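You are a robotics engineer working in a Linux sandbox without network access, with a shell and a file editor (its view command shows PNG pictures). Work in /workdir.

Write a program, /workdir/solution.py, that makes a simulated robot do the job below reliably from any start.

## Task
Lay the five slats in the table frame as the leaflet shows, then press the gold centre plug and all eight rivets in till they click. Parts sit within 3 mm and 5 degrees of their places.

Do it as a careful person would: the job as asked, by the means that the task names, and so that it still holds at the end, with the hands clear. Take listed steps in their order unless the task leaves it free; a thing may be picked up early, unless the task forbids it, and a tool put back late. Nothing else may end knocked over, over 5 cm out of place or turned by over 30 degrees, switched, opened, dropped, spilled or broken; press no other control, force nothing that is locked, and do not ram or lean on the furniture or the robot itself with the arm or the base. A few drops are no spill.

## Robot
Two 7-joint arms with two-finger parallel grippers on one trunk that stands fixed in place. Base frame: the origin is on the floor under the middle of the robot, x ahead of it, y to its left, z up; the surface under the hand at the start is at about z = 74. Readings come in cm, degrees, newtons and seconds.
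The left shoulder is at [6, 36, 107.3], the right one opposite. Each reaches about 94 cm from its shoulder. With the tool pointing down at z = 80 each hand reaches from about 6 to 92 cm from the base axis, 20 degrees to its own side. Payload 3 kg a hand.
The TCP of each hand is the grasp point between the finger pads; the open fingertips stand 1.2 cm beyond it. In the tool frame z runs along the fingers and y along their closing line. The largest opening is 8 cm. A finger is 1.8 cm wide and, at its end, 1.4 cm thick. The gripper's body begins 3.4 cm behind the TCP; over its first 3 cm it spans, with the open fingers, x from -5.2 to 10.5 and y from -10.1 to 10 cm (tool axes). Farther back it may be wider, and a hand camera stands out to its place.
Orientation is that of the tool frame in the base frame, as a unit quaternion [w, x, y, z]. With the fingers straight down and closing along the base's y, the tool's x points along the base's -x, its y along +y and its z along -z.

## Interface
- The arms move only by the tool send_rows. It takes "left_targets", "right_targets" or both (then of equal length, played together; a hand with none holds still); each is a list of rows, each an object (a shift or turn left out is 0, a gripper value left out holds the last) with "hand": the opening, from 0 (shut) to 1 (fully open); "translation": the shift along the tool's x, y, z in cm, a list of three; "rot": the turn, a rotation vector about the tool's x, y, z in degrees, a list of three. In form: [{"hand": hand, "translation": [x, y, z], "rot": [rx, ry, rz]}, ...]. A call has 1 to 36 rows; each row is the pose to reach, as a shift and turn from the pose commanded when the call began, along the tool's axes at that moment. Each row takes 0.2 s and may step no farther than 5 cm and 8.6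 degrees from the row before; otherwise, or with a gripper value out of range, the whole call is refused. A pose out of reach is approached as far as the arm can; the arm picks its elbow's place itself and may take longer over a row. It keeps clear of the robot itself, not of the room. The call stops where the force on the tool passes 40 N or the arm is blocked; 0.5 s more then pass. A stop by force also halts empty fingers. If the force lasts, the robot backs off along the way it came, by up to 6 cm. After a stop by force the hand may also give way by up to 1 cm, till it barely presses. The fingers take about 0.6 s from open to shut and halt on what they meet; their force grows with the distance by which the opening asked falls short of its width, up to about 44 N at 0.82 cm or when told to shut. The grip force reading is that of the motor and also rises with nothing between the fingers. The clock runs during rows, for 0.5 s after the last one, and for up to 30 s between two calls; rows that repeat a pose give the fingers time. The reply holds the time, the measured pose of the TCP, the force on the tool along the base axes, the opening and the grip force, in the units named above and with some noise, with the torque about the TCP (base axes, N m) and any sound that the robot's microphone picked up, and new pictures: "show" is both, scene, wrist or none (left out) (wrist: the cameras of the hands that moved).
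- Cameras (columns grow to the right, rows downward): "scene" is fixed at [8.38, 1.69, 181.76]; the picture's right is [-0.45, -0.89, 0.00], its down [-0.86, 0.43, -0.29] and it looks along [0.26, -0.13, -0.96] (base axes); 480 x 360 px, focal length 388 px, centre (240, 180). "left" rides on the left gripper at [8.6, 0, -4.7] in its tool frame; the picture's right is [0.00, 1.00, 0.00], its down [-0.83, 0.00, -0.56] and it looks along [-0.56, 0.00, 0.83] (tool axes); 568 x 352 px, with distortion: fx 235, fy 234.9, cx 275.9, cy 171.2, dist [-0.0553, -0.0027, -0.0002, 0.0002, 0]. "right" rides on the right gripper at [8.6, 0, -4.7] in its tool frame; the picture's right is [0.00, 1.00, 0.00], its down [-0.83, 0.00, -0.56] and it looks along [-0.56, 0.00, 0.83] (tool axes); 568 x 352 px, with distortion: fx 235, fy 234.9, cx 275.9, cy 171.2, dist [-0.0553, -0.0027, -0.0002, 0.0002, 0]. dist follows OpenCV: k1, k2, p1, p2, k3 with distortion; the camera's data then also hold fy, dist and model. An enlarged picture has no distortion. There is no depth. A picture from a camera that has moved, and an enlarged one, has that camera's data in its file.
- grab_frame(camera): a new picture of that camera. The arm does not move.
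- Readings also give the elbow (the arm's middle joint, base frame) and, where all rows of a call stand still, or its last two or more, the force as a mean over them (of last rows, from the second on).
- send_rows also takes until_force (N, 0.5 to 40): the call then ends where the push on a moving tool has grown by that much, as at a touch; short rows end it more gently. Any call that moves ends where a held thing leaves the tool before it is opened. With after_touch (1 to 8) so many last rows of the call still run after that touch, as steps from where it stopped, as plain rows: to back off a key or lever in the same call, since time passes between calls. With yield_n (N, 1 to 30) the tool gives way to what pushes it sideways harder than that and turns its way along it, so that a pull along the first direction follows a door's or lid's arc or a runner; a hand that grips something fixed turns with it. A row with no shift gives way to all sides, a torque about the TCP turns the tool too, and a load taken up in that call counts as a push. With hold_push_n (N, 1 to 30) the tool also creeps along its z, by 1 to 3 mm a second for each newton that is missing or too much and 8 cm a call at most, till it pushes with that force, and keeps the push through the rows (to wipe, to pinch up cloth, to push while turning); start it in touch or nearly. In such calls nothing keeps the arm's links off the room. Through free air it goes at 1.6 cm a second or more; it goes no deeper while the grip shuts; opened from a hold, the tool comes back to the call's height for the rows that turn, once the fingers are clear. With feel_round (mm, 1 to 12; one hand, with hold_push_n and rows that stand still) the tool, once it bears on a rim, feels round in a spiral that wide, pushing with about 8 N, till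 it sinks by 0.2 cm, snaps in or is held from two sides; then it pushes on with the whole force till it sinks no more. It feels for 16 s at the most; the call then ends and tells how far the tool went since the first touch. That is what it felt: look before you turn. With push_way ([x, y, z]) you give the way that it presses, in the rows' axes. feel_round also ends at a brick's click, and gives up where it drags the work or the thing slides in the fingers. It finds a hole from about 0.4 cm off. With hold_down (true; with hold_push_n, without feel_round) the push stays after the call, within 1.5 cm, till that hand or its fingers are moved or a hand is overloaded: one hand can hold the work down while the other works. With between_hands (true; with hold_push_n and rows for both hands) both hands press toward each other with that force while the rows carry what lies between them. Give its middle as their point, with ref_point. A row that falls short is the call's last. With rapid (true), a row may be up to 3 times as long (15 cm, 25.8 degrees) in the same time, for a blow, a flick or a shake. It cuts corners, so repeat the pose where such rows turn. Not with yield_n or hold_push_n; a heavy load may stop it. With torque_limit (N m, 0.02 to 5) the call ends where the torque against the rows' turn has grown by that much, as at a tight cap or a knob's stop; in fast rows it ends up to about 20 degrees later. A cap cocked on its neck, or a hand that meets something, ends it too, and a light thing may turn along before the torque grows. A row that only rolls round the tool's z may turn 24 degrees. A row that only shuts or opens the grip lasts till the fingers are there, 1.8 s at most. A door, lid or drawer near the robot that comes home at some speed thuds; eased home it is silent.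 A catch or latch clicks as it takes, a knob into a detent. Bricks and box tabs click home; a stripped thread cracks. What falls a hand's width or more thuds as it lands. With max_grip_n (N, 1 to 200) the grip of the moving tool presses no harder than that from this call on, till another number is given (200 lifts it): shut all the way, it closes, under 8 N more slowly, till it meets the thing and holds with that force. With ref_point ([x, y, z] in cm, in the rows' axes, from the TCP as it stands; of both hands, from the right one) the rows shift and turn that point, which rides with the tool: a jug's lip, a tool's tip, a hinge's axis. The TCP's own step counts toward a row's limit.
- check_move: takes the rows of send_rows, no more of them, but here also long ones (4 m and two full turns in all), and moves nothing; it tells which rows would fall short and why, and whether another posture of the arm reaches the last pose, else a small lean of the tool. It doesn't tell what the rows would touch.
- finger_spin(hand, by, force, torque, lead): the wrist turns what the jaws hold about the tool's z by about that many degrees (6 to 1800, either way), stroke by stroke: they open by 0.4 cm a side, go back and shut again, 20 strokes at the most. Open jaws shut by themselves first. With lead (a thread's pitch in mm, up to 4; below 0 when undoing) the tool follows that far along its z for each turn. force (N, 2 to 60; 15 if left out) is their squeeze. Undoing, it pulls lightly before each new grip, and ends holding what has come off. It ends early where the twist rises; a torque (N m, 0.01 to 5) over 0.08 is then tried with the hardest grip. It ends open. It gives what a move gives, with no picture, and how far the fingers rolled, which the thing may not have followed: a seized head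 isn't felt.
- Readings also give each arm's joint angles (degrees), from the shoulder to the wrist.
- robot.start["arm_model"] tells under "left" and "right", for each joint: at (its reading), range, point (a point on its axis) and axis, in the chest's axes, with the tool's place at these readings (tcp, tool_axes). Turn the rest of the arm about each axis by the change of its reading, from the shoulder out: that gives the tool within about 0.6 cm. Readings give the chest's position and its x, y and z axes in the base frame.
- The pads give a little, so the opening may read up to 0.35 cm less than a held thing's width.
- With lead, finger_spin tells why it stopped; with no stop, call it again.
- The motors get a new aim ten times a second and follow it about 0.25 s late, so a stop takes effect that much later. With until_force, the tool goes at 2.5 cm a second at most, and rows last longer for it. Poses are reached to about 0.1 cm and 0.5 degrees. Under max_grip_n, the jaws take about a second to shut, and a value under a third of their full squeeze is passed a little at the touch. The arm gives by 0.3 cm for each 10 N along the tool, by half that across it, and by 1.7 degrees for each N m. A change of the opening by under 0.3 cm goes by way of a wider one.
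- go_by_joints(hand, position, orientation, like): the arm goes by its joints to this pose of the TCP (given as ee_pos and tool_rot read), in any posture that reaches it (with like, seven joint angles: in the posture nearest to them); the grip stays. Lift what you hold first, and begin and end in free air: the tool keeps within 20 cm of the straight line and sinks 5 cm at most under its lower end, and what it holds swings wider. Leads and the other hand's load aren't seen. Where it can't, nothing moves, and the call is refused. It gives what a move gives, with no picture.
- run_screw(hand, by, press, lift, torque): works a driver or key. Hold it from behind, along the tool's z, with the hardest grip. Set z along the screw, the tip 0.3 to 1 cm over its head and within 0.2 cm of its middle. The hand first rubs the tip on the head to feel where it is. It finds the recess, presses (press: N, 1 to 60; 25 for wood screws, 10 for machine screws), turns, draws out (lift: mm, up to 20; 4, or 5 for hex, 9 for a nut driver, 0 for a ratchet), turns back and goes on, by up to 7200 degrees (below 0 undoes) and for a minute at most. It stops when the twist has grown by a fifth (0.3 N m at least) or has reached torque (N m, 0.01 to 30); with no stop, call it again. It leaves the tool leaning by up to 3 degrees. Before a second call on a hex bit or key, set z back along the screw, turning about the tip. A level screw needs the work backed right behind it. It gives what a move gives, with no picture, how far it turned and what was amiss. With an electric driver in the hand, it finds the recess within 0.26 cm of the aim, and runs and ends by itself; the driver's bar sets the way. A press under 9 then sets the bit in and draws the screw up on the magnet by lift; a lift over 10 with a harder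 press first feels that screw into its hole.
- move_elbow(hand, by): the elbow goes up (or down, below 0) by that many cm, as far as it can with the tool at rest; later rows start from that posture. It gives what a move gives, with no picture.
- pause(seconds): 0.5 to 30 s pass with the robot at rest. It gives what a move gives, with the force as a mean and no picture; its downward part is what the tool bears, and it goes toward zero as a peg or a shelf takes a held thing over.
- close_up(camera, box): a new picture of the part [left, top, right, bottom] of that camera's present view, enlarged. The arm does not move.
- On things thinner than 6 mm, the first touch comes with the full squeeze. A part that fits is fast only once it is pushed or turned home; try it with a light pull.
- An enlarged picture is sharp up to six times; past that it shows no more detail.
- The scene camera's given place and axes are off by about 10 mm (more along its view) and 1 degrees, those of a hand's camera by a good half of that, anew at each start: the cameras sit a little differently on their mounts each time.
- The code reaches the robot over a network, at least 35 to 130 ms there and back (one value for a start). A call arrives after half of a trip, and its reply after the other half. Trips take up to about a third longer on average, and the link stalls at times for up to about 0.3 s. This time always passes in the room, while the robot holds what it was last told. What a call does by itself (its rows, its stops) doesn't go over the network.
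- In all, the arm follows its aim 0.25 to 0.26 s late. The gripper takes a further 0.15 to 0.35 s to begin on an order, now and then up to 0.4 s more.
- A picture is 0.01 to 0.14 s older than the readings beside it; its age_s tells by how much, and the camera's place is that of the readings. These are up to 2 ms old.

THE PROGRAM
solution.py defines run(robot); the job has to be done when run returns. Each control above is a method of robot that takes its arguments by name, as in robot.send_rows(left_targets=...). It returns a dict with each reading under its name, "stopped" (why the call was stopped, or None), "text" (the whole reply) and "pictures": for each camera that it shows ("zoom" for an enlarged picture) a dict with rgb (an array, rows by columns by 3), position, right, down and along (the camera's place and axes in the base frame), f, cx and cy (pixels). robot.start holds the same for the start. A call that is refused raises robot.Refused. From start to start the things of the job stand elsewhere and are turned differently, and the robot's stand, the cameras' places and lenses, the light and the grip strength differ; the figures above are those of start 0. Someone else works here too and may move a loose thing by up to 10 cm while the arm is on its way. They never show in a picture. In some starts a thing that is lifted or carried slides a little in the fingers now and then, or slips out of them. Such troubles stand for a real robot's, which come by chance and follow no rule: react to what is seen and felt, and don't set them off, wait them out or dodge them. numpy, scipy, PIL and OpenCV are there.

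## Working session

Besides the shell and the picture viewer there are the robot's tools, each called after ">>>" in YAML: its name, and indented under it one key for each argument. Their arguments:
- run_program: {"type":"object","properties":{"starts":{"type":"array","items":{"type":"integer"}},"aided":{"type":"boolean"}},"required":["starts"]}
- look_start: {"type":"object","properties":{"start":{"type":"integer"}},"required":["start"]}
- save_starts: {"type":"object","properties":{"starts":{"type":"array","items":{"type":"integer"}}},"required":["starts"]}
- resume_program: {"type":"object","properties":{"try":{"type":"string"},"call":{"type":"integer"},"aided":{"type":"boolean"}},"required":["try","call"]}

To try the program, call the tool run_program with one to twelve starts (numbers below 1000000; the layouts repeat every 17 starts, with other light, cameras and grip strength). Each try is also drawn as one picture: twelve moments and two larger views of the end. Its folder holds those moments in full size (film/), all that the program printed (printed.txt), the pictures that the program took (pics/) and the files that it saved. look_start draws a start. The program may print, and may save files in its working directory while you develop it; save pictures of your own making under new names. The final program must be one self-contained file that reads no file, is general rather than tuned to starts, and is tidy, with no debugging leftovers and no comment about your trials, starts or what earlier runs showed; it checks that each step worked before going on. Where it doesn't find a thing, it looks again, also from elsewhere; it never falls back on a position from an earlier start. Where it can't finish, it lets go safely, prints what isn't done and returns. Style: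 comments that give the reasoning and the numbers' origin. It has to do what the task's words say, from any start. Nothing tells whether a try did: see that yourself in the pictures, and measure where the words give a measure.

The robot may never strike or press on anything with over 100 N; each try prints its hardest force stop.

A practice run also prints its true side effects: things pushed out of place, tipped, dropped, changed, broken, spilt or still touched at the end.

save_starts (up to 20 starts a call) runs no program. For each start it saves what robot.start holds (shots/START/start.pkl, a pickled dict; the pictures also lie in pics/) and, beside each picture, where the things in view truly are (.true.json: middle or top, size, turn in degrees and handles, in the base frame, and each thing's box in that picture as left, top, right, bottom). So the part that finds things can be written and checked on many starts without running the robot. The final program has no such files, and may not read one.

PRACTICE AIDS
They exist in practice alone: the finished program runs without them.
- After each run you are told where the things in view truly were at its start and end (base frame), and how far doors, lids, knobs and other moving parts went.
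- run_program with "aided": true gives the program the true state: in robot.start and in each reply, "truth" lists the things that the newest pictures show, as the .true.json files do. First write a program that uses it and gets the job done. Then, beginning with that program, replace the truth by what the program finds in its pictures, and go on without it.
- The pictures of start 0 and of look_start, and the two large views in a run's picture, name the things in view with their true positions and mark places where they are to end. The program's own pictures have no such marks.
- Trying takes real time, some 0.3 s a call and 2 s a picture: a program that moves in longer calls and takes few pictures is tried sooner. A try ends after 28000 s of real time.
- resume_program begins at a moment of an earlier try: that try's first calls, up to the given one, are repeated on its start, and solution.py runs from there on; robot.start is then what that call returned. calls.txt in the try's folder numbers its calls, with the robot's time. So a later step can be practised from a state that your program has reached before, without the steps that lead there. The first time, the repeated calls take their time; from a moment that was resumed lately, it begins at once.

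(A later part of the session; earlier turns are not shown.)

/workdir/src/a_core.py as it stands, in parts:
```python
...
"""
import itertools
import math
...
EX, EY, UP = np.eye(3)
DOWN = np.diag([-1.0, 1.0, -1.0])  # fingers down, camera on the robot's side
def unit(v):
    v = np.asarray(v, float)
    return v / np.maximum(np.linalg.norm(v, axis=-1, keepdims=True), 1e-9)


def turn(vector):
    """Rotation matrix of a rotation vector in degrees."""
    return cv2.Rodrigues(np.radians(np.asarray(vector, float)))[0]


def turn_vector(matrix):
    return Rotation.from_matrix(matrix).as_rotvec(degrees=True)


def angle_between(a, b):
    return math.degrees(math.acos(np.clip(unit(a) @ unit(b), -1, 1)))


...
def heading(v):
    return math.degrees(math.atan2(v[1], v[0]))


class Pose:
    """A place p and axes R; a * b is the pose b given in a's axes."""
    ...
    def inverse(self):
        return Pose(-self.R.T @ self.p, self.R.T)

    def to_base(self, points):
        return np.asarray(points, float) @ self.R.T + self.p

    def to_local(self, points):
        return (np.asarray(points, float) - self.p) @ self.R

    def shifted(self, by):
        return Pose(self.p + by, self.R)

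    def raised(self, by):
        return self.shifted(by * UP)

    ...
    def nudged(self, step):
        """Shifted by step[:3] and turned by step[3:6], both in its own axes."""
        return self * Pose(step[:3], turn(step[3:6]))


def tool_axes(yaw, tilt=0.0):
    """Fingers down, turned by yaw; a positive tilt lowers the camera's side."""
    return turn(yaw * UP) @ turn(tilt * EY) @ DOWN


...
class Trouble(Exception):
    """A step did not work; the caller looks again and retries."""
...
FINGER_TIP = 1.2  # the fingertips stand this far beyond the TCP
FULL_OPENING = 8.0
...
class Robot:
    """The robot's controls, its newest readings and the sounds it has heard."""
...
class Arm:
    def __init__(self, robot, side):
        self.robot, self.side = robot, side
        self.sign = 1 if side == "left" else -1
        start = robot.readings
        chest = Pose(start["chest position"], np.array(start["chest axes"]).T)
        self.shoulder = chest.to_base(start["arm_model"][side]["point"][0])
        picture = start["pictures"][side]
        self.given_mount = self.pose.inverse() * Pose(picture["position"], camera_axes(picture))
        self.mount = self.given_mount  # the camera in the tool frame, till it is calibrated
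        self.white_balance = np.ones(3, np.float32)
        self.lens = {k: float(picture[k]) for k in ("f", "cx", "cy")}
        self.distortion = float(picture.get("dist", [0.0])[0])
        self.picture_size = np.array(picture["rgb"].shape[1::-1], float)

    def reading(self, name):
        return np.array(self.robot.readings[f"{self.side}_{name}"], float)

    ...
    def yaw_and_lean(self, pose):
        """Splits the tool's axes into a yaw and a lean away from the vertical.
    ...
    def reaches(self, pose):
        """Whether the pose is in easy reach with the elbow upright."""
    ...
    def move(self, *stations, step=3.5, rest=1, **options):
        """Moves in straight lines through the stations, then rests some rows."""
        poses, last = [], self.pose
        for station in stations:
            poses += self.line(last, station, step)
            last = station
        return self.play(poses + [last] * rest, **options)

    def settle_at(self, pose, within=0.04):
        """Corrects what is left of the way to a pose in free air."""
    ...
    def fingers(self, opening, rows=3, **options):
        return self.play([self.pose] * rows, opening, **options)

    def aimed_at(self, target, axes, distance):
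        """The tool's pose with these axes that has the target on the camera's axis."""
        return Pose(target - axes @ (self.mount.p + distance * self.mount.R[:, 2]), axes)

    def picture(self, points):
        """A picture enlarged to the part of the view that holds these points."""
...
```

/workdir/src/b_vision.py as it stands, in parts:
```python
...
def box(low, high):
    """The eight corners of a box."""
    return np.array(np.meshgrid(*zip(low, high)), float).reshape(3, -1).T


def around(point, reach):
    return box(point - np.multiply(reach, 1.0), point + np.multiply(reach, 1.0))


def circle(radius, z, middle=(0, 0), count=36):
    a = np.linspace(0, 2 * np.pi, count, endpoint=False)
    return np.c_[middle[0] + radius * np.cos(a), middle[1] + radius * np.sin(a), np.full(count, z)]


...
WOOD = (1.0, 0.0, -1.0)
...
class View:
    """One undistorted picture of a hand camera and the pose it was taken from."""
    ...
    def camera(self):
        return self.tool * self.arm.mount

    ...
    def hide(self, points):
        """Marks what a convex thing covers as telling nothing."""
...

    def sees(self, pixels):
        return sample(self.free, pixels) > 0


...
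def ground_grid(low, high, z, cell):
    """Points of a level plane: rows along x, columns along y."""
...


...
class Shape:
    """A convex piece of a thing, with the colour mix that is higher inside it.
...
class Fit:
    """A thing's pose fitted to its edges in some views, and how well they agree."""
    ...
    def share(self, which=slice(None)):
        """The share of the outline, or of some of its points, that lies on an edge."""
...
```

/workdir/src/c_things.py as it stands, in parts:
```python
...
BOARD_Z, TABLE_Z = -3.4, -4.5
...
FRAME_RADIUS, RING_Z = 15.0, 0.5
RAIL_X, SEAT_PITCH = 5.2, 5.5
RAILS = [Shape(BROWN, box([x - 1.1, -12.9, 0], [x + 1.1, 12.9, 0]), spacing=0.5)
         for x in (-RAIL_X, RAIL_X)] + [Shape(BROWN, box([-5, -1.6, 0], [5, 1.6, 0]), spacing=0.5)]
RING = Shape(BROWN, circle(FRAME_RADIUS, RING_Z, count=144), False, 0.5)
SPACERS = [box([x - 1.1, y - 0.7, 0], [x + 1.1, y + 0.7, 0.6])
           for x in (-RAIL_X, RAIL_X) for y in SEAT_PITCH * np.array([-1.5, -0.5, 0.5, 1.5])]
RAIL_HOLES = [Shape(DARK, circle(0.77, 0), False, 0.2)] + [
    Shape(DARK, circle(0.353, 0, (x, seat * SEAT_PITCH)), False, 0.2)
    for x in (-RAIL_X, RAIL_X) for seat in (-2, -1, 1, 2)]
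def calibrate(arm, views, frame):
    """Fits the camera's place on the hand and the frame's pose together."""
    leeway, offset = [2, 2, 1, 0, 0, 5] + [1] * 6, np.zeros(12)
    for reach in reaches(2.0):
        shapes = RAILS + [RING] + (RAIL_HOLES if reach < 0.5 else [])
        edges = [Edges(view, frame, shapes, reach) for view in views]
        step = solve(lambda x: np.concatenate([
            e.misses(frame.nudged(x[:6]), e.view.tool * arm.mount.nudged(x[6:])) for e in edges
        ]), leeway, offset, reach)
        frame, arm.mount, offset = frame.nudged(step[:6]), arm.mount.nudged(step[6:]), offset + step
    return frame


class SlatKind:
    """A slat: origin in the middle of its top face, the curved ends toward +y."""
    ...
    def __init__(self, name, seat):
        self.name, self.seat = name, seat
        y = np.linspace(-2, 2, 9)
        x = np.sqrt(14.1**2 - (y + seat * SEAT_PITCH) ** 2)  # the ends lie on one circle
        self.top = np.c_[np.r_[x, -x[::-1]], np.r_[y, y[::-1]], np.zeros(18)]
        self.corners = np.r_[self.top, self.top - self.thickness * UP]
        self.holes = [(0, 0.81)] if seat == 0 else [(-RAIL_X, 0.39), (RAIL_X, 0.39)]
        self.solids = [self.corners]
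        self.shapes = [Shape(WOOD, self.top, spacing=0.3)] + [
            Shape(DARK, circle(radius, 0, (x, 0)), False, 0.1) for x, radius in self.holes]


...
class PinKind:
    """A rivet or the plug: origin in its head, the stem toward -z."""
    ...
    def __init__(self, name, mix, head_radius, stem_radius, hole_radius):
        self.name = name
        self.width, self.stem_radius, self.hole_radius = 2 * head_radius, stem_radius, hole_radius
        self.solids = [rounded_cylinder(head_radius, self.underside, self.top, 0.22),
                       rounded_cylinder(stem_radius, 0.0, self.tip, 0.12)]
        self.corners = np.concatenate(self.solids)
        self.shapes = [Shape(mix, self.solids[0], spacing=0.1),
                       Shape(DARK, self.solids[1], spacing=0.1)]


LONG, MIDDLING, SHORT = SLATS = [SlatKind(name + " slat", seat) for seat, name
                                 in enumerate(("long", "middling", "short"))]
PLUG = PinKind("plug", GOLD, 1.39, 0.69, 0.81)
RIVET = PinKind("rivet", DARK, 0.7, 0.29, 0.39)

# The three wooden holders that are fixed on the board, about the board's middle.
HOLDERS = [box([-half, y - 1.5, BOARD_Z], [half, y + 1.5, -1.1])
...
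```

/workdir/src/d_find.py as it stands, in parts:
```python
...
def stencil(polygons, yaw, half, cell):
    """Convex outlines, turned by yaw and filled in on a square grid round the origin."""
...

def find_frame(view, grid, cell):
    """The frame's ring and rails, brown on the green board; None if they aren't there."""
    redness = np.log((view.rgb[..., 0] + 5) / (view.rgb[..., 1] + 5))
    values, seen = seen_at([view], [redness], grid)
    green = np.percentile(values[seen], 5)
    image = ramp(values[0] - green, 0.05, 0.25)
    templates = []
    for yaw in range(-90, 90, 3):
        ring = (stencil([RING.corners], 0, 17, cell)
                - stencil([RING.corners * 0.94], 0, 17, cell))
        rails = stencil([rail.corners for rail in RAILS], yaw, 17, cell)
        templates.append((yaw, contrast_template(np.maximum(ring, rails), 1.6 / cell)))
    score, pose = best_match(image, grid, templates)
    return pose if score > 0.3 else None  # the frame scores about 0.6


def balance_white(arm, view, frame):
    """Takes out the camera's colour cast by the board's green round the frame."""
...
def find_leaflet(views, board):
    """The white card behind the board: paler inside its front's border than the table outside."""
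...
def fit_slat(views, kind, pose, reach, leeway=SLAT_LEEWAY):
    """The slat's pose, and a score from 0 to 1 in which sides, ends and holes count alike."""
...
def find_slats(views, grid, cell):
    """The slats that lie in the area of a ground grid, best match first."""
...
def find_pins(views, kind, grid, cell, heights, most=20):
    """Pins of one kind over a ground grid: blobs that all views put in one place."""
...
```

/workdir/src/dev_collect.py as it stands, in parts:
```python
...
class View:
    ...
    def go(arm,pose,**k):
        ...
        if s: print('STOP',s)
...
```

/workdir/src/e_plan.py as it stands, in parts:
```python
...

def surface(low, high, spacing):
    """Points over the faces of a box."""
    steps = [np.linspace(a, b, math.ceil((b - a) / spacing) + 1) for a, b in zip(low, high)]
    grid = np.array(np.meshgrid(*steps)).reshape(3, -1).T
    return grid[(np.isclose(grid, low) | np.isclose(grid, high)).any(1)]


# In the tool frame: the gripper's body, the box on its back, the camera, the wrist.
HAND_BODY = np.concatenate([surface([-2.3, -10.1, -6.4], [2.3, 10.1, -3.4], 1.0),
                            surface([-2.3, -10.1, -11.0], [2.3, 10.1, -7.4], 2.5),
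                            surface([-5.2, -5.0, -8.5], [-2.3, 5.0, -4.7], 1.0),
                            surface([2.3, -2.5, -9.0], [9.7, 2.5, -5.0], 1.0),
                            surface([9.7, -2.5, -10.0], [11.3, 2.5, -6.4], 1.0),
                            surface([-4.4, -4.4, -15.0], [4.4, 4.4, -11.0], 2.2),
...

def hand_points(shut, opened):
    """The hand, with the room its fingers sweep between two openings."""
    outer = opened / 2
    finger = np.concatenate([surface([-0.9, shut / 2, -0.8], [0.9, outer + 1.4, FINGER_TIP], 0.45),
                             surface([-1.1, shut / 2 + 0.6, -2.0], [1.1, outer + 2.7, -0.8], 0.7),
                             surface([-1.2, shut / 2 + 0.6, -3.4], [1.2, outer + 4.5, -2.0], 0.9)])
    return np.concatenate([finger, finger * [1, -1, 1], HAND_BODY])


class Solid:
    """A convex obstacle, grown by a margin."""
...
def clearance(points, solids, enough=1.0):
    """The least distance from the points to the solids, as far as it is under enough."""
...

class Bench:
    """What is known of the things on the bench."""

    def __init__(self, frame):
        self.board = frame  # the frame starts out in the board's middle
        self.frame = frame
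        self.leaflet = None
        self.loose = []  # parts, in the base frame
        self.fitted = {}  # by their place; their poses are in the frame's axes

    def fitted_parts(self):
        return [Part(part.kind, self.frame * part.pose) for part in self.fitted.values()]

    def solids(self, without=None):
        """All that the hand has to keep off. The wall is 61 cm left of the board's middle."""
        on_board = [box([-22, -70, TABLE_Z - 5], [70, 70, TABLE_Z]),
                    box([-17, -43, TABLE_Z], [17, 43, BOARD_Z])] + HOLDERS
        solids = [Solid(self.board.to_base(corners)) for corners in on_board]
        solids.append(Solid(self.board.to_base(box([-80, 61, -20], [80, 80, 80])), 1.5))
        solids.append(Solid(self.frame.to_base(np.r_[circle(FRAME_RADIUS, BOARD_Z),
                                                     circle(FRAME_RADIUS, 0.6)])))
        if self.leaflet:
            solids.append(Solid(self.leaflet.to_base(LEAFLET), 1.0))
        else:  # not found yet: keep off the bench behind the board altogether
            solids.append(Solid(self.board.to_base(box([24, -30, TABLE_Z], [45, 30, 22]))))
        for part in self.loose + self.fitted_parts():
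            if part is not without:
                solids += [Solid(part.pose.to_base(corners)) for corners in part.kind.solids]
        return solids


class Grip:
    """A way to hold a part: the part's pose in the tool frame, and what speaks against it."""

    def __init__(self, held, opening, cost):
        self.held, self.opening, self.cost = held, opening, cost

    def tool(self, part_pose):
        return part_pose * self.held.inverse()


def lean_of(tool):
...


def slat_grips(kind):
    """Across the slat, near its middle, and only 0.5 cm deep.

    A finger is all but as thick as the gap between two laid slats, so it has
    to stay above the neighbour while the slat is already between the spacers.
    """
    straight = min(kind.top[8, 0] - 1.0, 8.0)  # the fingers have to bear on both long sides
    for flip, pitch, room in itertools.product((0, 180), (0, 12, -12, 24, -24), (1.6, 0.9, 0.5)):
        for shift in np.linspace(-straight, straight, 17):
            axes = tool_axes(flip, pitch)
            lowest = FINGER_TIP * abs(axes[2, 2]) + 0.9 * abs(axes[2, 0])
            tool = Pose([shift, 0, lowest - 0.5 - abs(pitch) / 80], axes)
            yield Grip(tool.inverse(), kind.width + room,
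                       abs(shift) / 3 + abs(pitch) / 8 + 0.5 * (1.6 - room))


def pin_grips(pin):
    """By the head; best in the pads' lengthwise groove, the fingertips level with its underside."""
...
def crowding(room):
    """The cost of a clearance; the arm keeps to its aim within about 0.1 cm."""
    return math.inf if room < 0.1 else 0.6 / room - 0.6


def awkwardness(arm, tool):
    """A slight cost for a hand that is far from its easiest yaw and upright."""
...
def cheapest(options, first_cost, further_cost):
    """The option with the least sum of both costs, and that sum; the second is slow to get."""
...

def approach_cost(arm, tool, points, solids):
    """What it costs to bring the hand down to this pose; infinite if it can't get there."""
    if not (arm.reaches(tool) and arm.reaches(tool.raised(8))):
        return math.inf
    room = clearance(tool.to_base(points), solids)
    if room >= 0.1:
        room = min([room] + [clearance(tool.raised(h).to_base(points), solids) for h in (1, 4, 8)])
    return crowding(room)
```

View /workdir/my/a.png

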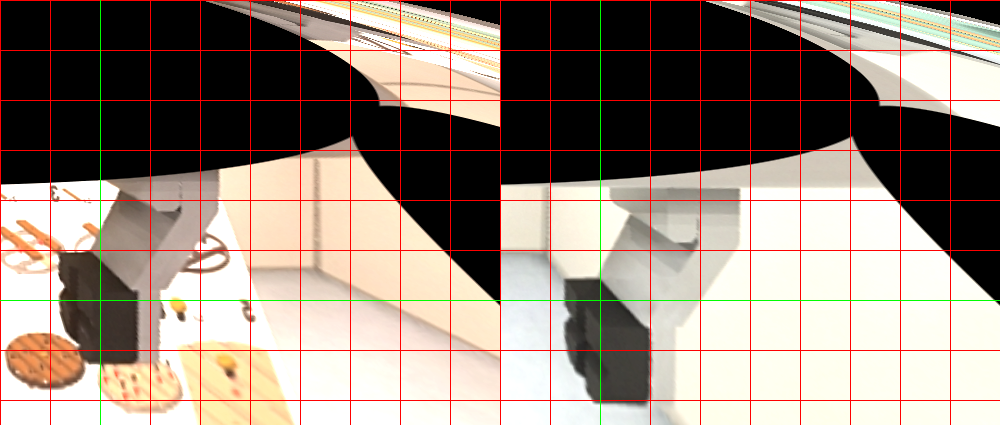

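```bash
cd /workdir && python3 - <<'E'
import re
def sub(f,a,b):
    s=open(f).read(); assert a in s,(f,a); open(f,'w').write(s.replace(a,b))
sub('src/e_plan.py','''    outer = opened / 2
    finger = np.concatenate([surface([-0.9, shut / 2, -0.8], [0.9, outer + 1.4, FINGER_TIP], 0.45),
                             surface([-1.1, shut / 2 + 0.6, -2.0], [1.1, outer + 2.7, -0.8], 0.7),
                             surface([-1.2, shut / 2 + 0.6, -3.4], [1.2, outer + 4.5, -2.0], 0.9)])
''','''    finger = []
    for z in np.r_[np.arange(FINGER_TIP, -2.0, -0.39), -2.7, -3.4]:
        # Measured in the hand camera: a finger swells over the 3.1 cm behind its tip.
        half, thickness = (np.interp(z, [-1.9, FINGER_TIP], ends) for ends in ([1.05, 0.9], [2.5, 1.4]))
        finger.append(surface([-half, shut / 2, z], [half, opened / 2 + thickness, z], 0.55))
    finger = np.concatenate(finger)
''')
sub('src/e_plan.py','''0.6 / room - 0.6''','''0.4 / room - 0.4''')
sub('src/e_plan.py','''(1.6, 0.9, 0.5)''','''(1.6, 1.0, 0.6)''')
s=open('src/e_plan.py').read()
a=s.index('class Bench:'); b=s.index('class Grip:')
s=s[:a]+'''class Bench:
    """What is known of the things on the bench."""

    def __init__(self, frame):
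        self.board = frame  # the frame starts out in the board's middle
        self.frame = frame
        self.leaflet = None
        self.loose = []  # parts, in the base frame
        self.fitted = {}  # by their place; their poses are in the frame's axes

    def fitted_parts(self, kinds=KINDS):
        return [Part(part.kind, self.frame * part.pose)
                for part in self.fitted.values() if part.kind in kinds]

    def free_places(self, kind):
        return [place for place in PLACES if place.kind is kind and place not in self.fitted]

    def unaccounted(self, kind):
        """How many parts of a kind are neither fitted nor known to lie anywhere."""
        return len(self.free_places(kind)) - sum(part.kind is kind for part in self.loose)

    def things(self, without=None):
        """The holders, the frame and the parts, as obstacles."""
        pieces = [self.board.to_base(corners) for corners in HOLDERS]
        pieces.append(self.frame.to_base(FRAME_BULK))
        for part in self.loose + self.fitted_parts():
            if part is not without:
                pieces += part.pieces
        return [Solid(corners) for corners in pieces]

    def solids(self, without=None):
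        """All that the hand has to keep off."""
        # Till the leaflet is found, the whole bench behind the board is out of bounds.
        leaflet = self.leaflet.to_base(LEAFLET) if self.leaflet else self.board.to_base(LEAFLET_AREA)
        return self.things(without) + [
            Solid(self.board.to_base(TABLE)), Solid(self.board.to_base(BOARD)),
            Solid(self.board.to_base(WALL), 1.5), Solid(leaflet, 1.0)]


'''+s[b:]
s=s.replace('''def approach_cost(arm, tool, points, solids):
    """What it costs to bring the hand down to this pose; infinite if it can't get there."""
    if not (arm.reaches(tool) and arm.reaches(tool.raised(8))):
        return math.inf
    room = clearance(tool.to_base(points), solids)
    if room >= 0.1:
        room = min([room] + [clearance(tool.raised(h).to_base(points), solids) for h in (1, 4, 8)])
    return crowding(room)
''','''def approach_room(arm, tool, points, solids):
    """The hand's clearance on its way down to this pose; none if it is out of reach."""
    if not (arm.reaches(tool) and arm.reaches(tool.raised(9))):
        return 0.0
    room = clearance(tool.to_base(points), solids)
    if room >= 0.1:
        room = min([room] + [clearance(tool.raised(h).to_base(points), solids) for h in (1, 4, 8)])
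    return room
''')
s=s.replace('def hand_points(shut, opened):','@functools.lru_cache(maxsize=None)\ndef hand_points(shut, opened):')
# surface() moves to the picture section
a=s.index('def surface('); b=s.index('# In the tool frame: the gripper')
surf=s[a:b]; s=s[:a]+s[b:]
open('src/e_plan.py','w').write(s)
sub('src/b_vision.py','def around(point',surf+'def around(point')
sub('src/a_core.py','import itertools','import copy\nimport functools\nimport itertools')
sub('src/a_core.py','''        self.white_balance = np.ones(3, np.float32)
''','''        self.white_balance = np.ones(3, np.float32)
        self.held = None  # the part in the fingers; its pose is in the tool frame
''')
sub('src/b_vision.py','''    def sees(self, pixels):''','''    def without(self, pieces):
        """A copy of the view in which these convex pieces are hidden."""
        view = copy.copy(self)
        view.free = self.free.copy()
        for corners in pieces:
            view.hide(corners)
        return view

    def sees(self, pixels):''')
s=open('src/c_things.py').read()
a=s.index('# The three wooden holders')
s=s[:a]+'''PINS = [PLUG, RIVET]
KINDS = SLATS + PINS  # in the leaflet's order

# About the board's middle: its three fixed wooden holders, and the room round it.
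HOLDERS = [box([-half, y - 1.5, BOARD_Z], [half, y + 1.5, -1.1])
           for half, y in ((9, 40.5), (9, -34.5), (1.5, -40))]
BOARD = box([-17, -43, TABLE_Z], [17, 43, BOARD_Z])
TABLE = box([-22, -70, TABLE_Z - 5], [70, 70, TABLE_Z])
WALL = box([-80, 61, -20], [80, 80, 80])
LEAFLET_AREA = box([24, -30, TABLE_Z], [45, 30, 22])

# The leaflet is a tent card; its origin is the middle of its footprint.
LEAFLET = np.array([[x, y, z] for x, z in ((-9.65, 0), (0, 26.5), (9.65, 0)) for y in (-21, 21)])


class Part:
    def __init__(self, kind, pose, quality=1.0):
        self.kind, self.pose, self.quality = kind, pose, quality
        self.failures = 0

    @property
    def pieces(self):
        return [self.pose.to_base(corners) for corners in self.kind.solids]


def pieces_of(parts):
    return [piece for part in parts for piece in part.pieces]


class Place:
    """Where a part is to end, in the frame's axes; a pin's place names the slat that it holds."""

    def __init__(self, kind, pose, slat=None):
        self.kind, self.pose, self.slat = kind, pose, slat


SEATS = [Place(SLATS[abs(seat)], Pose([0, seat * SEAT_PITCH, SlatKind.thickness], turn(180 * (seat < 0) * UP)))
         for seat in (0, 1, -1, 2, -2)]
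PLACES = SEATS + [Place(PLUG if seat.kind is LONG else RIVET,
                        Pose(seat.pose.to_base([x, 0, -PinKind.underside])), seat)
                  for seat in SEATS for x, _ in seat.kind.holes]
'''
s=s.replace('''RAIL_X, SEAT_PITCH =''','''FRAME_BULK = np.r_[circle(FRAME_RADIUS, BOARD_Z), circle(FRAME_RADIUS, RING_Z)]
RAIL_X, SEAT_PITCH =''')
s=s.replace('''        self.solids = [self.corners]
''','''        self.solids = [self.corners]
        self.skin = surface(self.corners.min(0), self.corners.max(0), 1.4)
''').replace('''        self.corners = np.concatenate(self.solids)
''','''        self.corners = np.concatenate(self.solids)
        self.skin = self.corners[::4]
''')
s=s.replace('''    """Fits the camera's place on the hand and the frame's pose together."""''','''    """Fits the camera's place on the hand and the frame's pose together."""
    arm.mount = arm.given_mount''')
open('src/c_things.py','w').write(s)
sub('src/d_find.py','''def find_frame(view, grid, cell):
    """The frame's ring and rails, brown on the green board; None if they aren't there."""''','''def find_frame(view, grid, cell, yaws, laid=()):
    """Ring, rails and laid slats, brown on the green board; None if they aren't there."""''')
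sub('src/d_find.py','''    for yaw in range(-90, 90, 3):
        ring = (stencil([RING.corners], 0, 17, cell)
                - stencil([RING.corners * 0.94], 0, 17, cell))
        rails = stencil([rail.corners for rail in RAILS], yaw, 17, cell)
''','''    ring = stencil([RING.corners], 0, 17, cell) - stencil([RING.corners * 0.94], 0, 17, cell)
    for yaw in yaws:
        rails = stencil([rail.corners for rail in RAILS] + list(laid), yaw, 17, cell)
''')
E
cat > src/f_scout.py <<'E'


# ---------------------------------------------------------------- getting about

CARRY_Z = 8.0  # over the rails; a held pin's tip then clears the set pins by 2 cm


def no_lower_than(pose, z):
    return pose.raised(max(0.0, z - pose.p[2]))


def sight(direction, slope):
    """A line of sight toward a direction, so many degrees off straight down."""
    return turn(direction * UP) @ turn(-slope * EY) @ -UP


def must(stopped):
    if stopped:
        raise Trouble(stopped)


class Pilot:
    """Moves one arm at a time round the things on the bench; the other stays parked."""

    def __init__(self, controls):
        self.robot = Robot(controls)
        self.bench = None
        self.active = None

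    def swept(self, arm, opening):
        """The points of the hand and of what it holds, in the tool frame."""
        points = hand_points(0, math.ceil(max(arm.gap - 0.1, opening or 0)))
        return np.r_[points, arm.held.pose.to_base(arm.held.kind.skin)] if arm.held else points

    def route(self, arm, goal, opening):
        """Up, across and down; across by way of the frame's side where that is roomier."""
        hub = self.bench.board.to_base([0, 12 * arm.sign, 0])
        routes = []
        for height in (CARRY_Z, 14, 24):
            z = self.bench.board.p[2] + height
            first, last = no_lower_than(arm.pose, z), no_lower_than(goal, z)
            routes.append((height / 8, [first, last]))
            way = arm.line(first, last)
            middle = way[(len(way) - 1) // 2]
            for pull in (0.3, 0.6, 1.0):
                via = middle.shifted(pull * (hub - middle.p) * [1, 1, 0])
                routes.append((height / 8 + pull, [first, via, last]))
                routes.append((height / 8 + pull + 0.5,
                               [first, Pose(via.p, first.R), Pose(via.p, last.R), last]))
        points, solids = self.swept(arm, opening), self.bench.solids()

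        def hazard(route):
            poses = [pose for leg in zip(route[1], route[1][1:]) for pose in arm.line(*leg)]
            room = min(clearance(pose.to_base(points), solids) for pose in poses)
            return 5 * crowding(room) + 2 * sum(not arm.reaches(pose) for pose in poses)

        best, _ = cheapest(routes, lambda route: route[0], hazard)
        if best is None:
            raise Trouble("no free way for the hand")
        return best[1] + [goal]

    def travel(self, arm, goal, opening=None):
        if self.active not in (None, arm):
            self.park()
        self.active = arm
        stations = self.route(arm, goal, opening)
        if opening is not None:  # the fingers only move once they are up and clear
            must(arm.move(stations.pop(0), rest=0))
        must(arm.move(*stations, rest=2, opening=opening))

    def park(self):
        """Takes the active arm aside, over the end of the board."""
        if self.active:
            y = self.bench.board.p[1] + 44 * self.active.sign
            self.travel(self.active, Pose([48, y, self.bench.board.p[2] + 27], DOWN))
            self.active = None

    def arms_for(self, point):
        """The arm on a point's side, and the other too if it can pass the parked one."""
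        y = point[1] - self.bench.board.p[1]
        return sorted((arm for arm in self.robot.arms if y * arm.sign > -18),
                      key=lambda arm: np.linalg.norm(point - arm.shoulder))

    def viewpoint(self, arm, target, wish, distance, earlier):
        """The pose that sees a target most nearly along a wished line, but not along earlier ones."""
        across = turn(heading(target - arm.shoulder) * UP) @ EY
        options = [(arm.aimed_at(target, turn(lean * across) @ tool_axes(yaw, tilt), distance * far), far)
                   for yaw, tilt, lean, far in itertools.product(
                       range(-105, 106, 15), (0, 10, -10, 20, -20), (0, 15, -15), (1, 1.3))]
        points, solids = self.swept(arm, FULL_OPENING), self.bench.solids()

        def mismatch(option):
            line = option[0].R @ arm.mount.R[:, 2]
            return (angle_between(line, wish) / 10 + awkwardness(arm, option[0]) + 5 * (option[1] - 1)
                    + sum(max(0, 28 - angle_between(line, other)) / 3 for other in earlier))

        def hindrance(option):
            if approach_room(arm, option[0], points, solids) < 1:
                return math.inf
            ray = target - np.arange(2.5, distance, 0.5)[:, None] * (option[0].R @ arm.mount.R[:, 2])
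            return 3 * (clearance(ray, solids) < 0.4)

        best, _ = cheapest(options, mismatch, hindrance)
        if best is None:
            raise Trouble("no place to look from")
        return best[0]

    def look(self, arm, area, shots):
        """Pictures of an area; each shot is a target, a line of sight and a distance."""
        views = []
        for target, wish, distance in shots:
            earlier = [unit(target - view.camera.p) for view in views]
            pose = self.viewpoint(arm, target, wish, distance, earlier)
            self.travel(arm, pose, None if arm.held else FULL_OPENING)
            views.append(arm.picture(area))
        return views


# ---------------------------------------------------------------- keeping track of things

class Scout(Pilot):
    """Finds the things of the job and keeps the bench's record true."""

    def find_bench(self):
        """Finds the frame from high above, calibrates both cameras and lists the parts."""
        left, right = self.robot.arms
        must(right.move(Pose([48, -40, 108], DOWN)))
        floor = ground_grid((25, -35), (90, 35), 78.5, 0.4)  # the bench, at the rails' height
        for x, y, tilt in ((50, 12, 15), (56, 0, 10), (46, 0, 25), (56, 22, 0)):
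            must(left.move(Pose([x, y, 112], tool_axes(0, tilt)), rest=2))
            frame = find_frame(left.picture(floor.reshape(-1, 3)), floor, 0.4, range(-90, 90, 3))
            if frame:
                break
        else:
            raise Trouble("the table frame is nowhere to be seen")
        self.bench, self.active = Bench(frame), left
        for arm in self.robot.arms:
            self.calibrate_camera(arm)
            self.scan_side(arm)

    def calibrate_camera(self, arm):
        bench = self.bench
        for twist in (0, 15, -15):
            middle = bench.frame.p
            views = self.look(arm, bench.frame.to_base(box([-6.5, -12.5, 0], [6.5, 12.5, 0])), [
                (middle, sight(direction + twist, slope), distance) for direction, slope, distance
                in ((55, 29, 22), (0, 54, 21), (-55, 29, 22), (0, 14, 24))])
            balance_white(arm, views[-1], bench.frame)
            views += self.look(arm, bench.frame.to_base(FRAME_BULK), [
                (middle, sight(-30 * arm.sign, 20), 38)])
            frame = calibrate(arm, views, bench.frame)
            if Fit(views, frame, RAIL_HOLES, np.zeros(6), 0.15).share() > 0.6:
                bench.frame = frame
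                if not bench.loose:
                    bench.board = frame
                return
            self.find_frame_again(arm)
        raise Trouble(f"the {arm.side} camera could not be calibrated on the frame")

    def scan_side(self, arm, twist=0):
        self.scan(arm, self.bench.board.to_base([4, 32 * arm.sign, BOARD_Z]), [26, 30], twist)

    def scan(self, arm, middle, half, twist=0):
        """Looks over an area from five places and lists its loose parts afresh."""
        bench, size = self.bench, half[0]
        views = self.look(arm, around(middle, [*half, 3]), [
            (middle + size * np.array([x, y, 0]), sight(direction + twist, slope), 1.45 * size)
            for x, y, direction, slope in ((-0.3, -0.25, 0, 14), (0, 0, -40, 32), (0.3, 0.1, 0, 20),
                                           (0, 0, 40, 32), (-0.3, 0.4, 0, 14))])
        if arm.sign > 0 and size > 20:
            bench.leaflet = find_leaflet(views, bench.board) or bench.leaflet
        if bench.leaflet:
            views = [view.without([bench.leaflet.to_base(LEAFLET)]) for view in views]
        low, high, rails = middle[:2] - half, middle[:2] + half, bench.frame.p[2]
        before = [part for part in bench.loose if (np.abs(part.pose.p - middle)[:2] < half).all()]
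        bench.loose = [part for part in bench.loose if part not in before]
        if any(bench.unaccounted(kind) for kind in SLATS):
            wooden = [bench.board.to_base(holder) for holder in HOLDERS] + pieces_of(bench.fitted_parts())
            for z in (BOARD_Z + 1.1, 2.0):  # lying on the bench, or on top of the frame
                self.add(find_slats([view.without(wooden) for view in views],
                                    ground_grid(low - 12, high + 12, rails + z, 0.4), 0.4), before)
                wooden += pieces_of(part for part in bench.loose if part.kind in SLATS)
                if not bench.fitted:
                    break
        heights = np.arange(0.7, 9.0 if bench.fitted else 4.3, 0.5)
        for kind in PINS:
            self.add(find_pins(views, kind, ground_grid(low, high, rails + TABLE_Z, 0.2), 0.2, heights), before)

    def add(self, parts, before):
        """Lists found parts, but none inside another thing: a dark hole can pass for a rivet."""
        for part in sorted(parts, key=lambda part: -part.quality):
            core = part.pose.to_base([[0, 0, -0.5 if part.kind in SLATS else 0]])
            if self.bench.free_places(part.kind) and clearance(core, self.bench.things()) > 0.15:
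                part.failures = max([old.failures for old in before
                                     if np.linalg.norm(old.pose.p - part.pose.p) < 1], default=0)
                self.bench.loose.append(part)

    def search(self, kind, last_seen=None):
        """Scans till all parts of a kind are accounted for: near a place, then all over."""
        if last_seen is not None:
            middle = np.r_[last_seen[:2], self.bench.board.p[2] + BOARD_Z]
            self.scan(self.arms_for(middle)[0], middle, [17, 17])
        for twist in (20, -20):
            for arm in sorted(self.robot.arms, key=lambda arm: arm is not self.active):
                if self.bench.unaccounted(kind) > 0:
                    self.scan_side(arm, twist)
            if self.bench.unaccounted(kind) > 0:
                self.scan(self.active, self.bench.board.to_base([0, 0, BOARD_Z]), [22, 22], twist)

    def measure(self, arm, kind, pose):
        """A part near a pose, from two close pictures; None if it isn't there."""
        slat, side = kind in SLATS, (-1) ** self.tries
        area = np.concatenate([around(corner, 1.5) for corner in pose.to_base(kind.corners)])
        views = self.look(arm, area if slat else around(pose.p, [4, 4, 2]), [
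            (pose.p, sight(direction, 30), 26 if slat else 17) for direction in (50 * side * arm.sign, 0)])
        if slat:
            self.track_frame(views, [pose.to_base(kind.corners * [1.05, 1.2, 1])])
            pose, quality = fit_slat(views, kind, pose, 1.0)
            return Part(kind, pose, quality) if quality > 0.6 else None
        grid = ground_grid(pose.p - 2.5, pose.p + 2.5, pose.p[2], 0.15)
        found = find_pins(views, kind, grid, 0.15, np.arange(-1.2, 1.3, 0.3), most=3)
        found = [pin for pin in found if np.linalg.norm(pin.pose.p - pose.p) < 1.2 and pin.quality > 0.68]
        return max(found, key=lambda pin: pin.quality, default=None)

    def track_frame(self, views, hidden=(), reach=0.5):
        """Follows the frame, which lies loose; tells whether it was where it was thought to be."""
        bench, frame, leeway = self.bench, self.bench.frame, np.array([1, 1, 0, 0, 0, 3]) * reach
        views = [view.without(list(hidden) + pieces_of(bench.loose + bench.fitted_parts(PINS)))
                 for view in views]
        laid = [part for part in bench.fitted.values() if part.kind in SLATS]
        if laid:  # they hide the rails, but show the frame's yaw just as well
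            faces = [Shape(WOOD, slat.pose.to_base(slat.kind.top), spacing=0.5) for slat in laid]
            frame = Fit(views, frame, faces, leeway, reach).pose
            leeway = [0.3, 0.1, 0, 0, 0, 0.1]
        cover = [frame.to_base(corners) for corners in SPACERS + pieces_of(laid)]
        fit = Fit([view.without(cover) for view in views], frame, RAILS + [RING] + RAIL_HOLES,
                  leeway, 0.4 if laid else reach)
        found = len(fit.points) > 40 and fit.share() > 0.45
        if found:
            bench.frame = fit.pose
        return found

    def find_frame_again(self, arm):
        bench = self.bench
        for direction in (0, 40, -40):
            middle, yaw = bench.frame.p, round(heading(bench.frame.R[:, 0]))
            views = self.look(arm, around(middle, [26, 26, 0]), [
                (middle, sight(direction + turned, slope), 38) for turned, slope in ((0, 10), (40, 30))])
            if arm.held:
                views = [view.without(map(view.tool.to_base, arm.held.pieces)) for view in views]
            laid = pieces_of(part for part in bench.fitted.values() if part.kind in SLATS)
            grid = ground_grid(middle - 30, middle + 30, middle[2], 0.4)
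            rough = find_frame(views[0], grid, 0.4, range(yaw - 60, yaw + 61, 3), laid)
            if rough:
                last, bench.frame = bench.frame, rough
                if self.track_frame(views, reach=1.5):
                    return
                bench.frame = last
        raise Trouble("the table frame is not to be found")
E
cat > src/g_job.py <<'E'


# ---------------------------------------------------------------- the job

STEM = PinKind.underside - PinKind.tip  # a pin this far over its place has its tip on the slat


class Builder(Scout):
    """Takes the parts one by one and fits them."""

    tries = 0

    def goals(self, arm, kind):
        """Each free place with each pose that the part may take there, and its cost."""
        for place in self.bench.free_places(kind):
            pose = self.bench.frame * place.pose
            other = self.robot.arms[arm is self.robot.left]
            # The rivet holes that the other arm would find hardest come first.
            cost = 0 if kind in SLATS else (100 - np.linalg.norm(pose.p - other.shoulder)) / 5
            for spin in range(0, 360, 15 if kind in PINS else 180 if kind is LONG else 360):
                yield place, pose.nudged([0, 0, 0, 0, 0, spin]), cost

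    def delivery(self, arm, held, solids):
        """The best (place, pose, height of release) for a held part, and its cost."""
        points = hand_points(held.kind.width, held.kind.width + 0.8) if held.kind in PINS else HAND_BODY
        heights = (0.25, 0.6, 1.1) if held.kind in PINS else (0.0,)
        back, goals = held.pose.inverse(), list(self.goals(arm, held.kind))
        least = min(cost for _, _, cost in goals)
        options = [(place, pose, height, cost - least) for place, pose, cost in goals for height in heights]
        best, cost = cheapest(
            options, lambda o: o[3] + o[2] + awkwardness(arm, o[1] * back),
            lambda o: 0 if approach_room(arm, (o[1] * back).raised(o[2]), points, solids) > 0.2 else math.inf)
        return best and best[:3], cost

    def choose_grip(self, part, onward):
        """The best arm and grip for a part; onward gives the cost of what follows, in that grip."""
        solids = self.bench.solids(without=part)
        grips = list(slat_grips(part.kind) if part.kind in SLATS else pin_grips(part))
        known = {}

        def further_cost(option):
            arm, grip = option
            points = hand_points(part.kind.width - 0.2, grip.opening)
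            cost = crowding(approach_room(arm, grip.tool(part.pose), points, solids))
            key = (arm, *np.r_[grip.held.p, grip.held.R.ravel()].round(2))
            if cost < math.inf and key not in known:
                known[key] = onward(arm, Part(part.kind, grip.held), solids)[1]
            return cost + known.get(key, 0)

        arms = self.arms_for(part.pose.p)
        return cheapest(itertools.product(arms, grips),
                        lambda o: o[1].cost + awkwardness(o[0], o[1].tool(part.pose)) + arms.index(o[0]),
                        further_cost)[0]

    def pick(self, arm, part, grip):
        tool = grip.tool(part.pose)
        self.travel(arm, tool.raised(4), grip.opening)
        # Someone may have moved the part meanwhile, so a last look comes first.
        view = arm.picture(np.concatenate([around(c, 1.0) for c in part.pose.to_base(part.kind.skin)]))
        fit = Fit([view], part.pose, part.kind.shapes, [0.5, 0.5, 0, 0, 0, 2], 0.5)
        if fit.share() < 0.45 or np.linalg.norm(fit.pose.p - part.pose.p) > 0.25:
            raise Trouble(f"the {part.kind.name} is not where it was")
        arm.settle_at(tool.raised(3))
        must(arm.move(tool, step=0.3, until_force=4))
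        arm.settle_at(tool, within=0.08)
        arm.fingers(0, rows=5)
        if abs(arm.gap - (part.kind.width - 0.12)) > 0.3:
            arm.fingers(grip.opening)
            raise Trouble(f"the fingers did not close on the {part.kind.name}")
        self.bench.loose.remove(part)
        arm.held, arm.taken_from = Part(part.kind, arm.pose.inverse() * part.pose), part
        # Slowly at first, and along a pin's axis, since it may stand in a hole.
        way = part.pose.R[:, 2] if part.kind in PINS and part.pose.R[2, 2] > 0.95 else UP
        must(arm.move(arm.pose.shifted(2.6 * way), step=0.5, rest=0))

    def measure_held(self, arm, view):
        """The part may have slid in the fingers; only the pads' faces fix it."""
        held, kind = arm.held, arm.held.kind
        if abs(arm.gap - (kind.width - 0.12)) > 0.4:
            raise Trouble(f"the {kind.name} has left the fingers")
        # A stand-in with the tool's axes lets the leeway be given along those.
        local = Pose(R=held.pose.R)
        shapes = [Shape(s.mix, local.to_base(s.corners), s.solid, s.spacing) for s in kind.shapes]
        leeway = [0.5, 0.1, 0.5, 1, 10, 0] if kind in PINS else [0.7, 0.1, 0.3, 1, 3, 1]
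        best = None
        for reach in (0.4, 1.0):
            fit = Fit([view], view.tool * Pose(held.pose.p), shapes, leeway, reach)
            if best is None or fit.share() > best.share() + 0.1:
                best = fit
        if best.share() < 0.5:
            raise Trouble(f"the {kind.name} can't be made out in the fingers")
        held.pose = view.tool.inverse() * best.pose * local

    def held_pieces(self, arm, view):
        return [view.tool.to_base(piece) for piece in arm.held.pieces]

    def hover(self, arm, height):
        """Brings the held part over a free place and measures both; returns the delivery."""
        for _ in range(4):
            delivery, _ = self.delivery(arm, arm.held, self.bench.solids())
            if delivery is None:
                raise Trouble(f"the {arm.held.kind.name} can't be fitted in this grip")
            place, goal, release = delivery
            in_frame = self.bench.frame.inverse() * goal
            self.travel(arm, (goal * arm.held.pose.inverse()).raised(height))
            view = arm.picture(self.bench.frame.to_base(FRAME_BULK))
            if arm.held.kind in SLATS:
                self.measure_held(arm, view)
            if self.track_frame([view], self.held_pieces(arm, view)):
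                return place, self.bench.frame * in_frame, release
            self.find_frame_again(arm)
        raise Trouble("the table frame keeps getting lost")

    def let_go(self, arm, room):
        """Opens the fingers by so much and lifts them clear."""
        arm.fingers(arm.held.kind.width + room, rows=4)
        arm.held = None
        must(arm.move(arm.pose.raised(2.5), step=0.6, rest=0))

    def lay_slat(self, arm):
        kind = arm.held.kind
        place, goal, _ = self.hover(arm, 2.6)
        tool = goal * arm.held.pose.inverse()
        # The fingertips stay just above the neighbours; the slat slides the last
        # few mm down between the spacers when it is let go.
        tips = tool.to_base(box([-0.9, -3.4, FINGER_TIP], [0.9, 3.4, FINGER_TIP]))[:, 2].min()
        floor = self.bench.frame.p[2] + (kind.thickness if self.bench.fitted else 0.6)
        tool = tool.raised(max(0.0, floor + 0.08 - tips))
        arm.settle_at(tool.raised(1.2))
        must_hold = arm.move(tool, step=0.15, until_force=4)
        self.let_go(arm, 0.5)
        found = self.measure(arm, kind, goal)
        if found is None:
            raise Trouble(f"the {kind.name} is not where it was laid")
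        error = goal.inverse() * found.pose
        found.pose = self.bench.frame.inverse() * found.pose
        error = (self.bench.frame * place.pose).to_local(self.bench.frame.to_base(found.pose.p))
        if (np.abs(error) > [0.35, 0.2, 0.2]).any():
            found.pose = self.bench.frame * found.pose
            self.bench.loose.append(found)
            raise Trouble(f"the {kind.name} does not lie in its seat")
        level = Pose(np.r_[found.pose.p[:2], kind.thickness], turn(heading(found.pose.R[:, 0]) * UP))
        self.bench.fitted[place] = Part(kind, level)

    def find_hole(self, view, place):
        """The middle of the slat's hole over a pin's place, on the slat's top."""
        slat = self.bench.fitted[place.slat]
        pose = self.bench.frame * slat.pose
        holes = pose.to_base([[x, 0, 0] for x, _ in slat.kind.holes])
        number = np.linalg.norm(holes - self.bench.frame.to_base(place.pose.p), axis=1).argmin()
        fit = Fit([view], pose, [slat.kind.shapes[0], slat.kind.shapes[1 + number]],
                  [0.4, 0.2, 0, 0, 0, 0.3], 0.4)
        if fit.share(fit.shape == 1) < 0.5:
            raise Trouble(f"the hole in the {slat.kind.name} can't be made out")
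        slat.pose = self.bench.frame.inverse() * fit.pose
        return fit.pose.to_base([slat.kind.holes[number][0], 0, 0])

    def set_pin(self, arm):
        kind = arm.held.kind
        for _ in range(4):
            place, goal, release = self.hover(arm, STEM + 2.6)
            view = arm.picture(np.r_[around(goal.p, [2.5, 2.5, 0.5]), arm.pose.to_base(around(arm.held.pose.p, 1.5))])
            self.measure_held(arm, view)
            hole = self.find_hole(view.without(self.held_pieces(arm, view) + pieces_of(self.bench.fitted_parts(PINS))), place)
            tool = goal * arm.held.pose.inverse()
            entry = tool.shifted((hole - goal.p) * [1, 1, 0])
            arm.settle_at(entry.raised(STEM + 0.5))
            if not arm.move(entry.raised(STEM - 0.9), step=0.12, until_force=3):
                break
            must(arm.move(entry.raised(STEM + 1)))
        else:
            raise Trouble(f"the {kind.name} does not go into the slat")
        # The stem now draws the slat's hole over the rail's, if they differ.
        for offset in (0, 0.2, -0.2, 0.35, -0.35):
            aim = tool.shifted(offset * self.bench.frame.R[:, 0])
            arm.move(aim.raised(STEM - 1.0), step=0.15)
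            arm.move(aim.raised(release), step=0.1, until_force=3)
            if arm.pose.p[2] - tool.p[2] < max(release + 0.1, 0.5):
                break
        else:
            raise Trouble(f"the {kind.name} does not go into the rail")
        self.let_go(arm, 0.8)
        self.bench.fitted[place] = Part(kind, place.pose)
        self.press(arm, place)

    def press(self, arm, place):
        """Presses a pin's head with the shut fingertips till it clicks."""
        top = self.bench.frame.to_base(place.pose.p + PinKind.top * UP)
        yaw, _ = arm.yaw_and_lean(arm.pose)
        tool = Pose(top + FINGER_TIP * UP, tool_axes(yaw))
        must(arm.move(tool.raised(1.8), opening=0, rest=4))
        arm.settle_at(tool.raised(1.0))
        heard = len(self.robot.sounds)
        for force in (6, 10, 16, 25):
            arm.move(tool.raised(-0.2 - force / 25), step=0.08, until_force=force)
            arm.move(tool.raised(0.6), step=0.3, rest=0)
            if "snap" in self.robot.sounds[heard:]:
                break

    def fit_next(self, kind):
        if self.bench.unaccounted(kind) > 0:
            self.search(kind)
        parts = [part for part in self.bench.loose if part.kind is kind]
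        if not parts:
            raise Trouble(f"no {kind.name} is to be found")
        part = min(parts, key=lambda part: (part.failures, self.arms_for(part.pose.p)[0] is not self.active))
        part.failures += 1
        found = self.measure(self.arms_for(part.pose.p)[0], kind, part.pose)
        if found is None:
            self.search(kind, part.pose.p)
            raise Trouble(f"the {kind.name} is not where it was")
        part.pose = found.pose
        choice = self.choose_grip(part, self.delivery)
        if choice is None:
            raise Trouble(f"no grip for the {kind.name}")
        arm, grip = choice
        self.pick(arm, part, grip)
        (self.lay_slat if kind in SLATS else self.set_pin)(arm)

    def build(self):
        self.find_bench()
        for kind in KINDS:
            self.tries = 0
            while self.bench.free_places(kind):
                try:
                    self.fit_next(kind)
                except Trouble as trouble:
                    print("trying again:", trouble)
                    self.tries += 1
                    if self.tries > 3 or self.active.held:
                        raise


def run(robot):
    builder = Builder(robot)
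    try:
        builder.build()
        builder.park()
    except Trouble as trouble:
        print("gave up:", trouble)
E
cat > src/z_dev.py <<'E'


# ======== development logging (not part of the solution)
import sys, pickle, time, traceback
_out = sys.stdout
sys.stdout = open('log.txt', 'w', buffering=1)
np.set_printoptions(precision=2, suppress=True, linewidth=220)
_views, _depth, _state = [], [0], {}
def _fmt(x):
    if isinstance(x, Pose): return 'P%s y%.1f l%.1f' % (x.p, heading(x.R[:, 0]), min(angle_between(x.R[:, 2], UP), angle_between(x.R[:, 2], -UP)))
    if isinstance(x, Part): return '<%s %s q%.2f f%d>' % (x.kind.name, _fmt(x.pose), x.quality, x.failures)
    if isinstance(x, Place): return 'Place%s' % x.pose.p
    if isinstance(x, Arm): return x.side
    if isinstance(x, View): return 'v%d' % x.number
    if isinstance(x, Grip): return 'Grip(%s open %.1f c%.1f)' % (_fmt(x.held), x.opening, x.cost)
    if isinstance(x, (SlatKind, PinKind)): return x.name
    if isinstance(x, np.ndarray): return str(x) if x.size < 7 else 'arr'
    if isinstance(x, (list, tuple)): return '[' + ', '.join(map(_fmt, x)) + ']' if len(x) < 16 else '[..]'
    if isinstance(x, float): return '%.2f' % x
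    if callable(x) or isinstance(x, Solid): return '.'
    return str(x)[:60]
def _log(*a): print(' ' * _depth[0] + ' '.join(map(str, a)))
def _trace(cls, name, after=None):
    f = getattr(cls, name)
    def g(self, *a, **k):
        _log('>', name, *map(_fmt, a)); _depth[0] += 1; t = time.process_time()
        try: r = f(self, *a, **k)
        except Trouble as e: _log('!!', name, e); raise
        finally: _depth[0] -= 1
        if r is not None or after: _log('<', name, _fmt(r), after(self, *a) if after else '', 'cpu %.1f' % (time.process_time() - t))
        return r
    setattr(cls, name, g)
for _n in 'find_bench search measure find_frame_again choose_grip pick hover lay_slat set_pin find_hole press fit_next set_down recover inspect'.split():
    if hasattr(Builder, _n): _trace(Builder, _n)
_trace(Builder, 'scan', lambda s, *a: _fmt(s.bench.leaflet) + ''.join('\n      ' + _fmt(p) for p in s.bench.loose))
_trace(Builder, 'calibrate_camera', lambda s, arm: _fmt(s.bench.frame) + ' wb %s' % arm.white_balance)
_trace(Builder, 'track_frame', lambda s, *a: _fmt(s.bench.frame))
_trace(Builder, 'measure_held', lambda s, arm, *a: _fmt(arm.held.pose) + ' axis %s' % (57.3 * arm.held.pose.R[:2, 2]))
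_call = Robot.call
def _logged_call(self, name, **k):
    n = len(self.sounds); r = _call(self, name, **k)
    side = k.get('hand') or ('left' if 'left_targets' in k else 'right'); arm = getattr(self, side)
    _state['calls'] = _state.get('calls', 0) + 1
    _log('. t%.0f' % self.readings['t'], side[0], len(k.get(side + '_targets', [])), arm.pose.p, 'y%.0f l%.0f' % (arm.yaw_and_lean(arm.pose)[0], lean_of(arm.pose)),
         'F', arm.reading('wrist_force').round(1), 'gap %.2f' % arm.gap, 'uf%s' % k['until_force'] if 'until_force' in k else '', 'STOP ' + r if r else '', 'HEARD %s' % self.sounds[n:] if self.sounds[n:] else '')
    return r
Robot.call = _logged_call
_view_init = View.__init__
def _logged_view(self, arm, picture):
    _view_init(self, arm, picture); self.number = len(_views)
    ok, png = cv2.imencode('.png', picture['rgb'])
    _views.append(dict(side=arm.side, p=arm.pose.p, R=arm.pose.R, gm=(arm.given_mount.p, arm.given_mount.R), m=(arm.mount.p, arm.mount.R), wb=arm.white_balance, gap=arm.gap,
                       pic={k: v for k, v in picture.items() if k != 'rgb'}))
    _log('# picture', self.number, 'f%.0f' % self.f)
View.__init__ = _logged_view
_fits = []
_fit_init = Fit.__init__
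def _logged_fit(self, views, pose, shapes, leeway, reach):
    _fit_init(self, views, pose, shapes, leeway, reach)
    who = sys._getframe(1).f_code.co_name
    if who not in ('fit_pin', 'fit_slat'):
        d = pose.inverse() * self.pose
        _log('~ fit', len(_fits), who, _fmt(views), 'n', len(self.points), 'share %.2f' % self.share(), 'd', d.p, turn_vector(d.R))
        _fits.append(dict(views=[v.number for v in views], pose=(self.pose.p, self.pose.R), points=self.points.astype(np.float32), hits=self.hits, counts=[len(e.points) for e in self.edges]))
Fit.__init__ = _logged_fit
_run = run
def run(robot):
    try: _run(robot)
    except Exception: traceback.print_exc(file=sys.stdout); traceback.print_exc(file=_out)
    pickle.dump(dict(views=_views, fits=_fits), open('data.pkl', 'wb'))
    lines = open('log.txt').read().splitlines()
    for l in lines:
        if l.startswith(('trying', 'gave', 'not done', 'done')): print(l[:150], file=_out)
    print('pictures', len(_views), 'calls', _state.get('calls'), 'snaps', sum("'snap'" in l for l in lines), 'other sounds', [l.split('HEARD')[1] for l in lines if 'HEARD' in l and "['snap']" not in l], file=_out)
E
cat > mk.sh <<'E'
#!/bin/bash
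cd /workdir; cat src/[a-g]_*.py > solution.py; [ "$1" = final ] || cat src/z_dev.py $@ >> solution.py; python3 -m py_compile solution.py
E
chmod +x mk.sh; mv src/dev_collect.py .; sed -i 's/\[a-f\]_/[a-g]_/' off.py; ./mk.sh; ls runs/007_start0/pics | head -5
```

```text
000_left.json
000_left.png
000_right.json
000_right.png
000_scene.json
```

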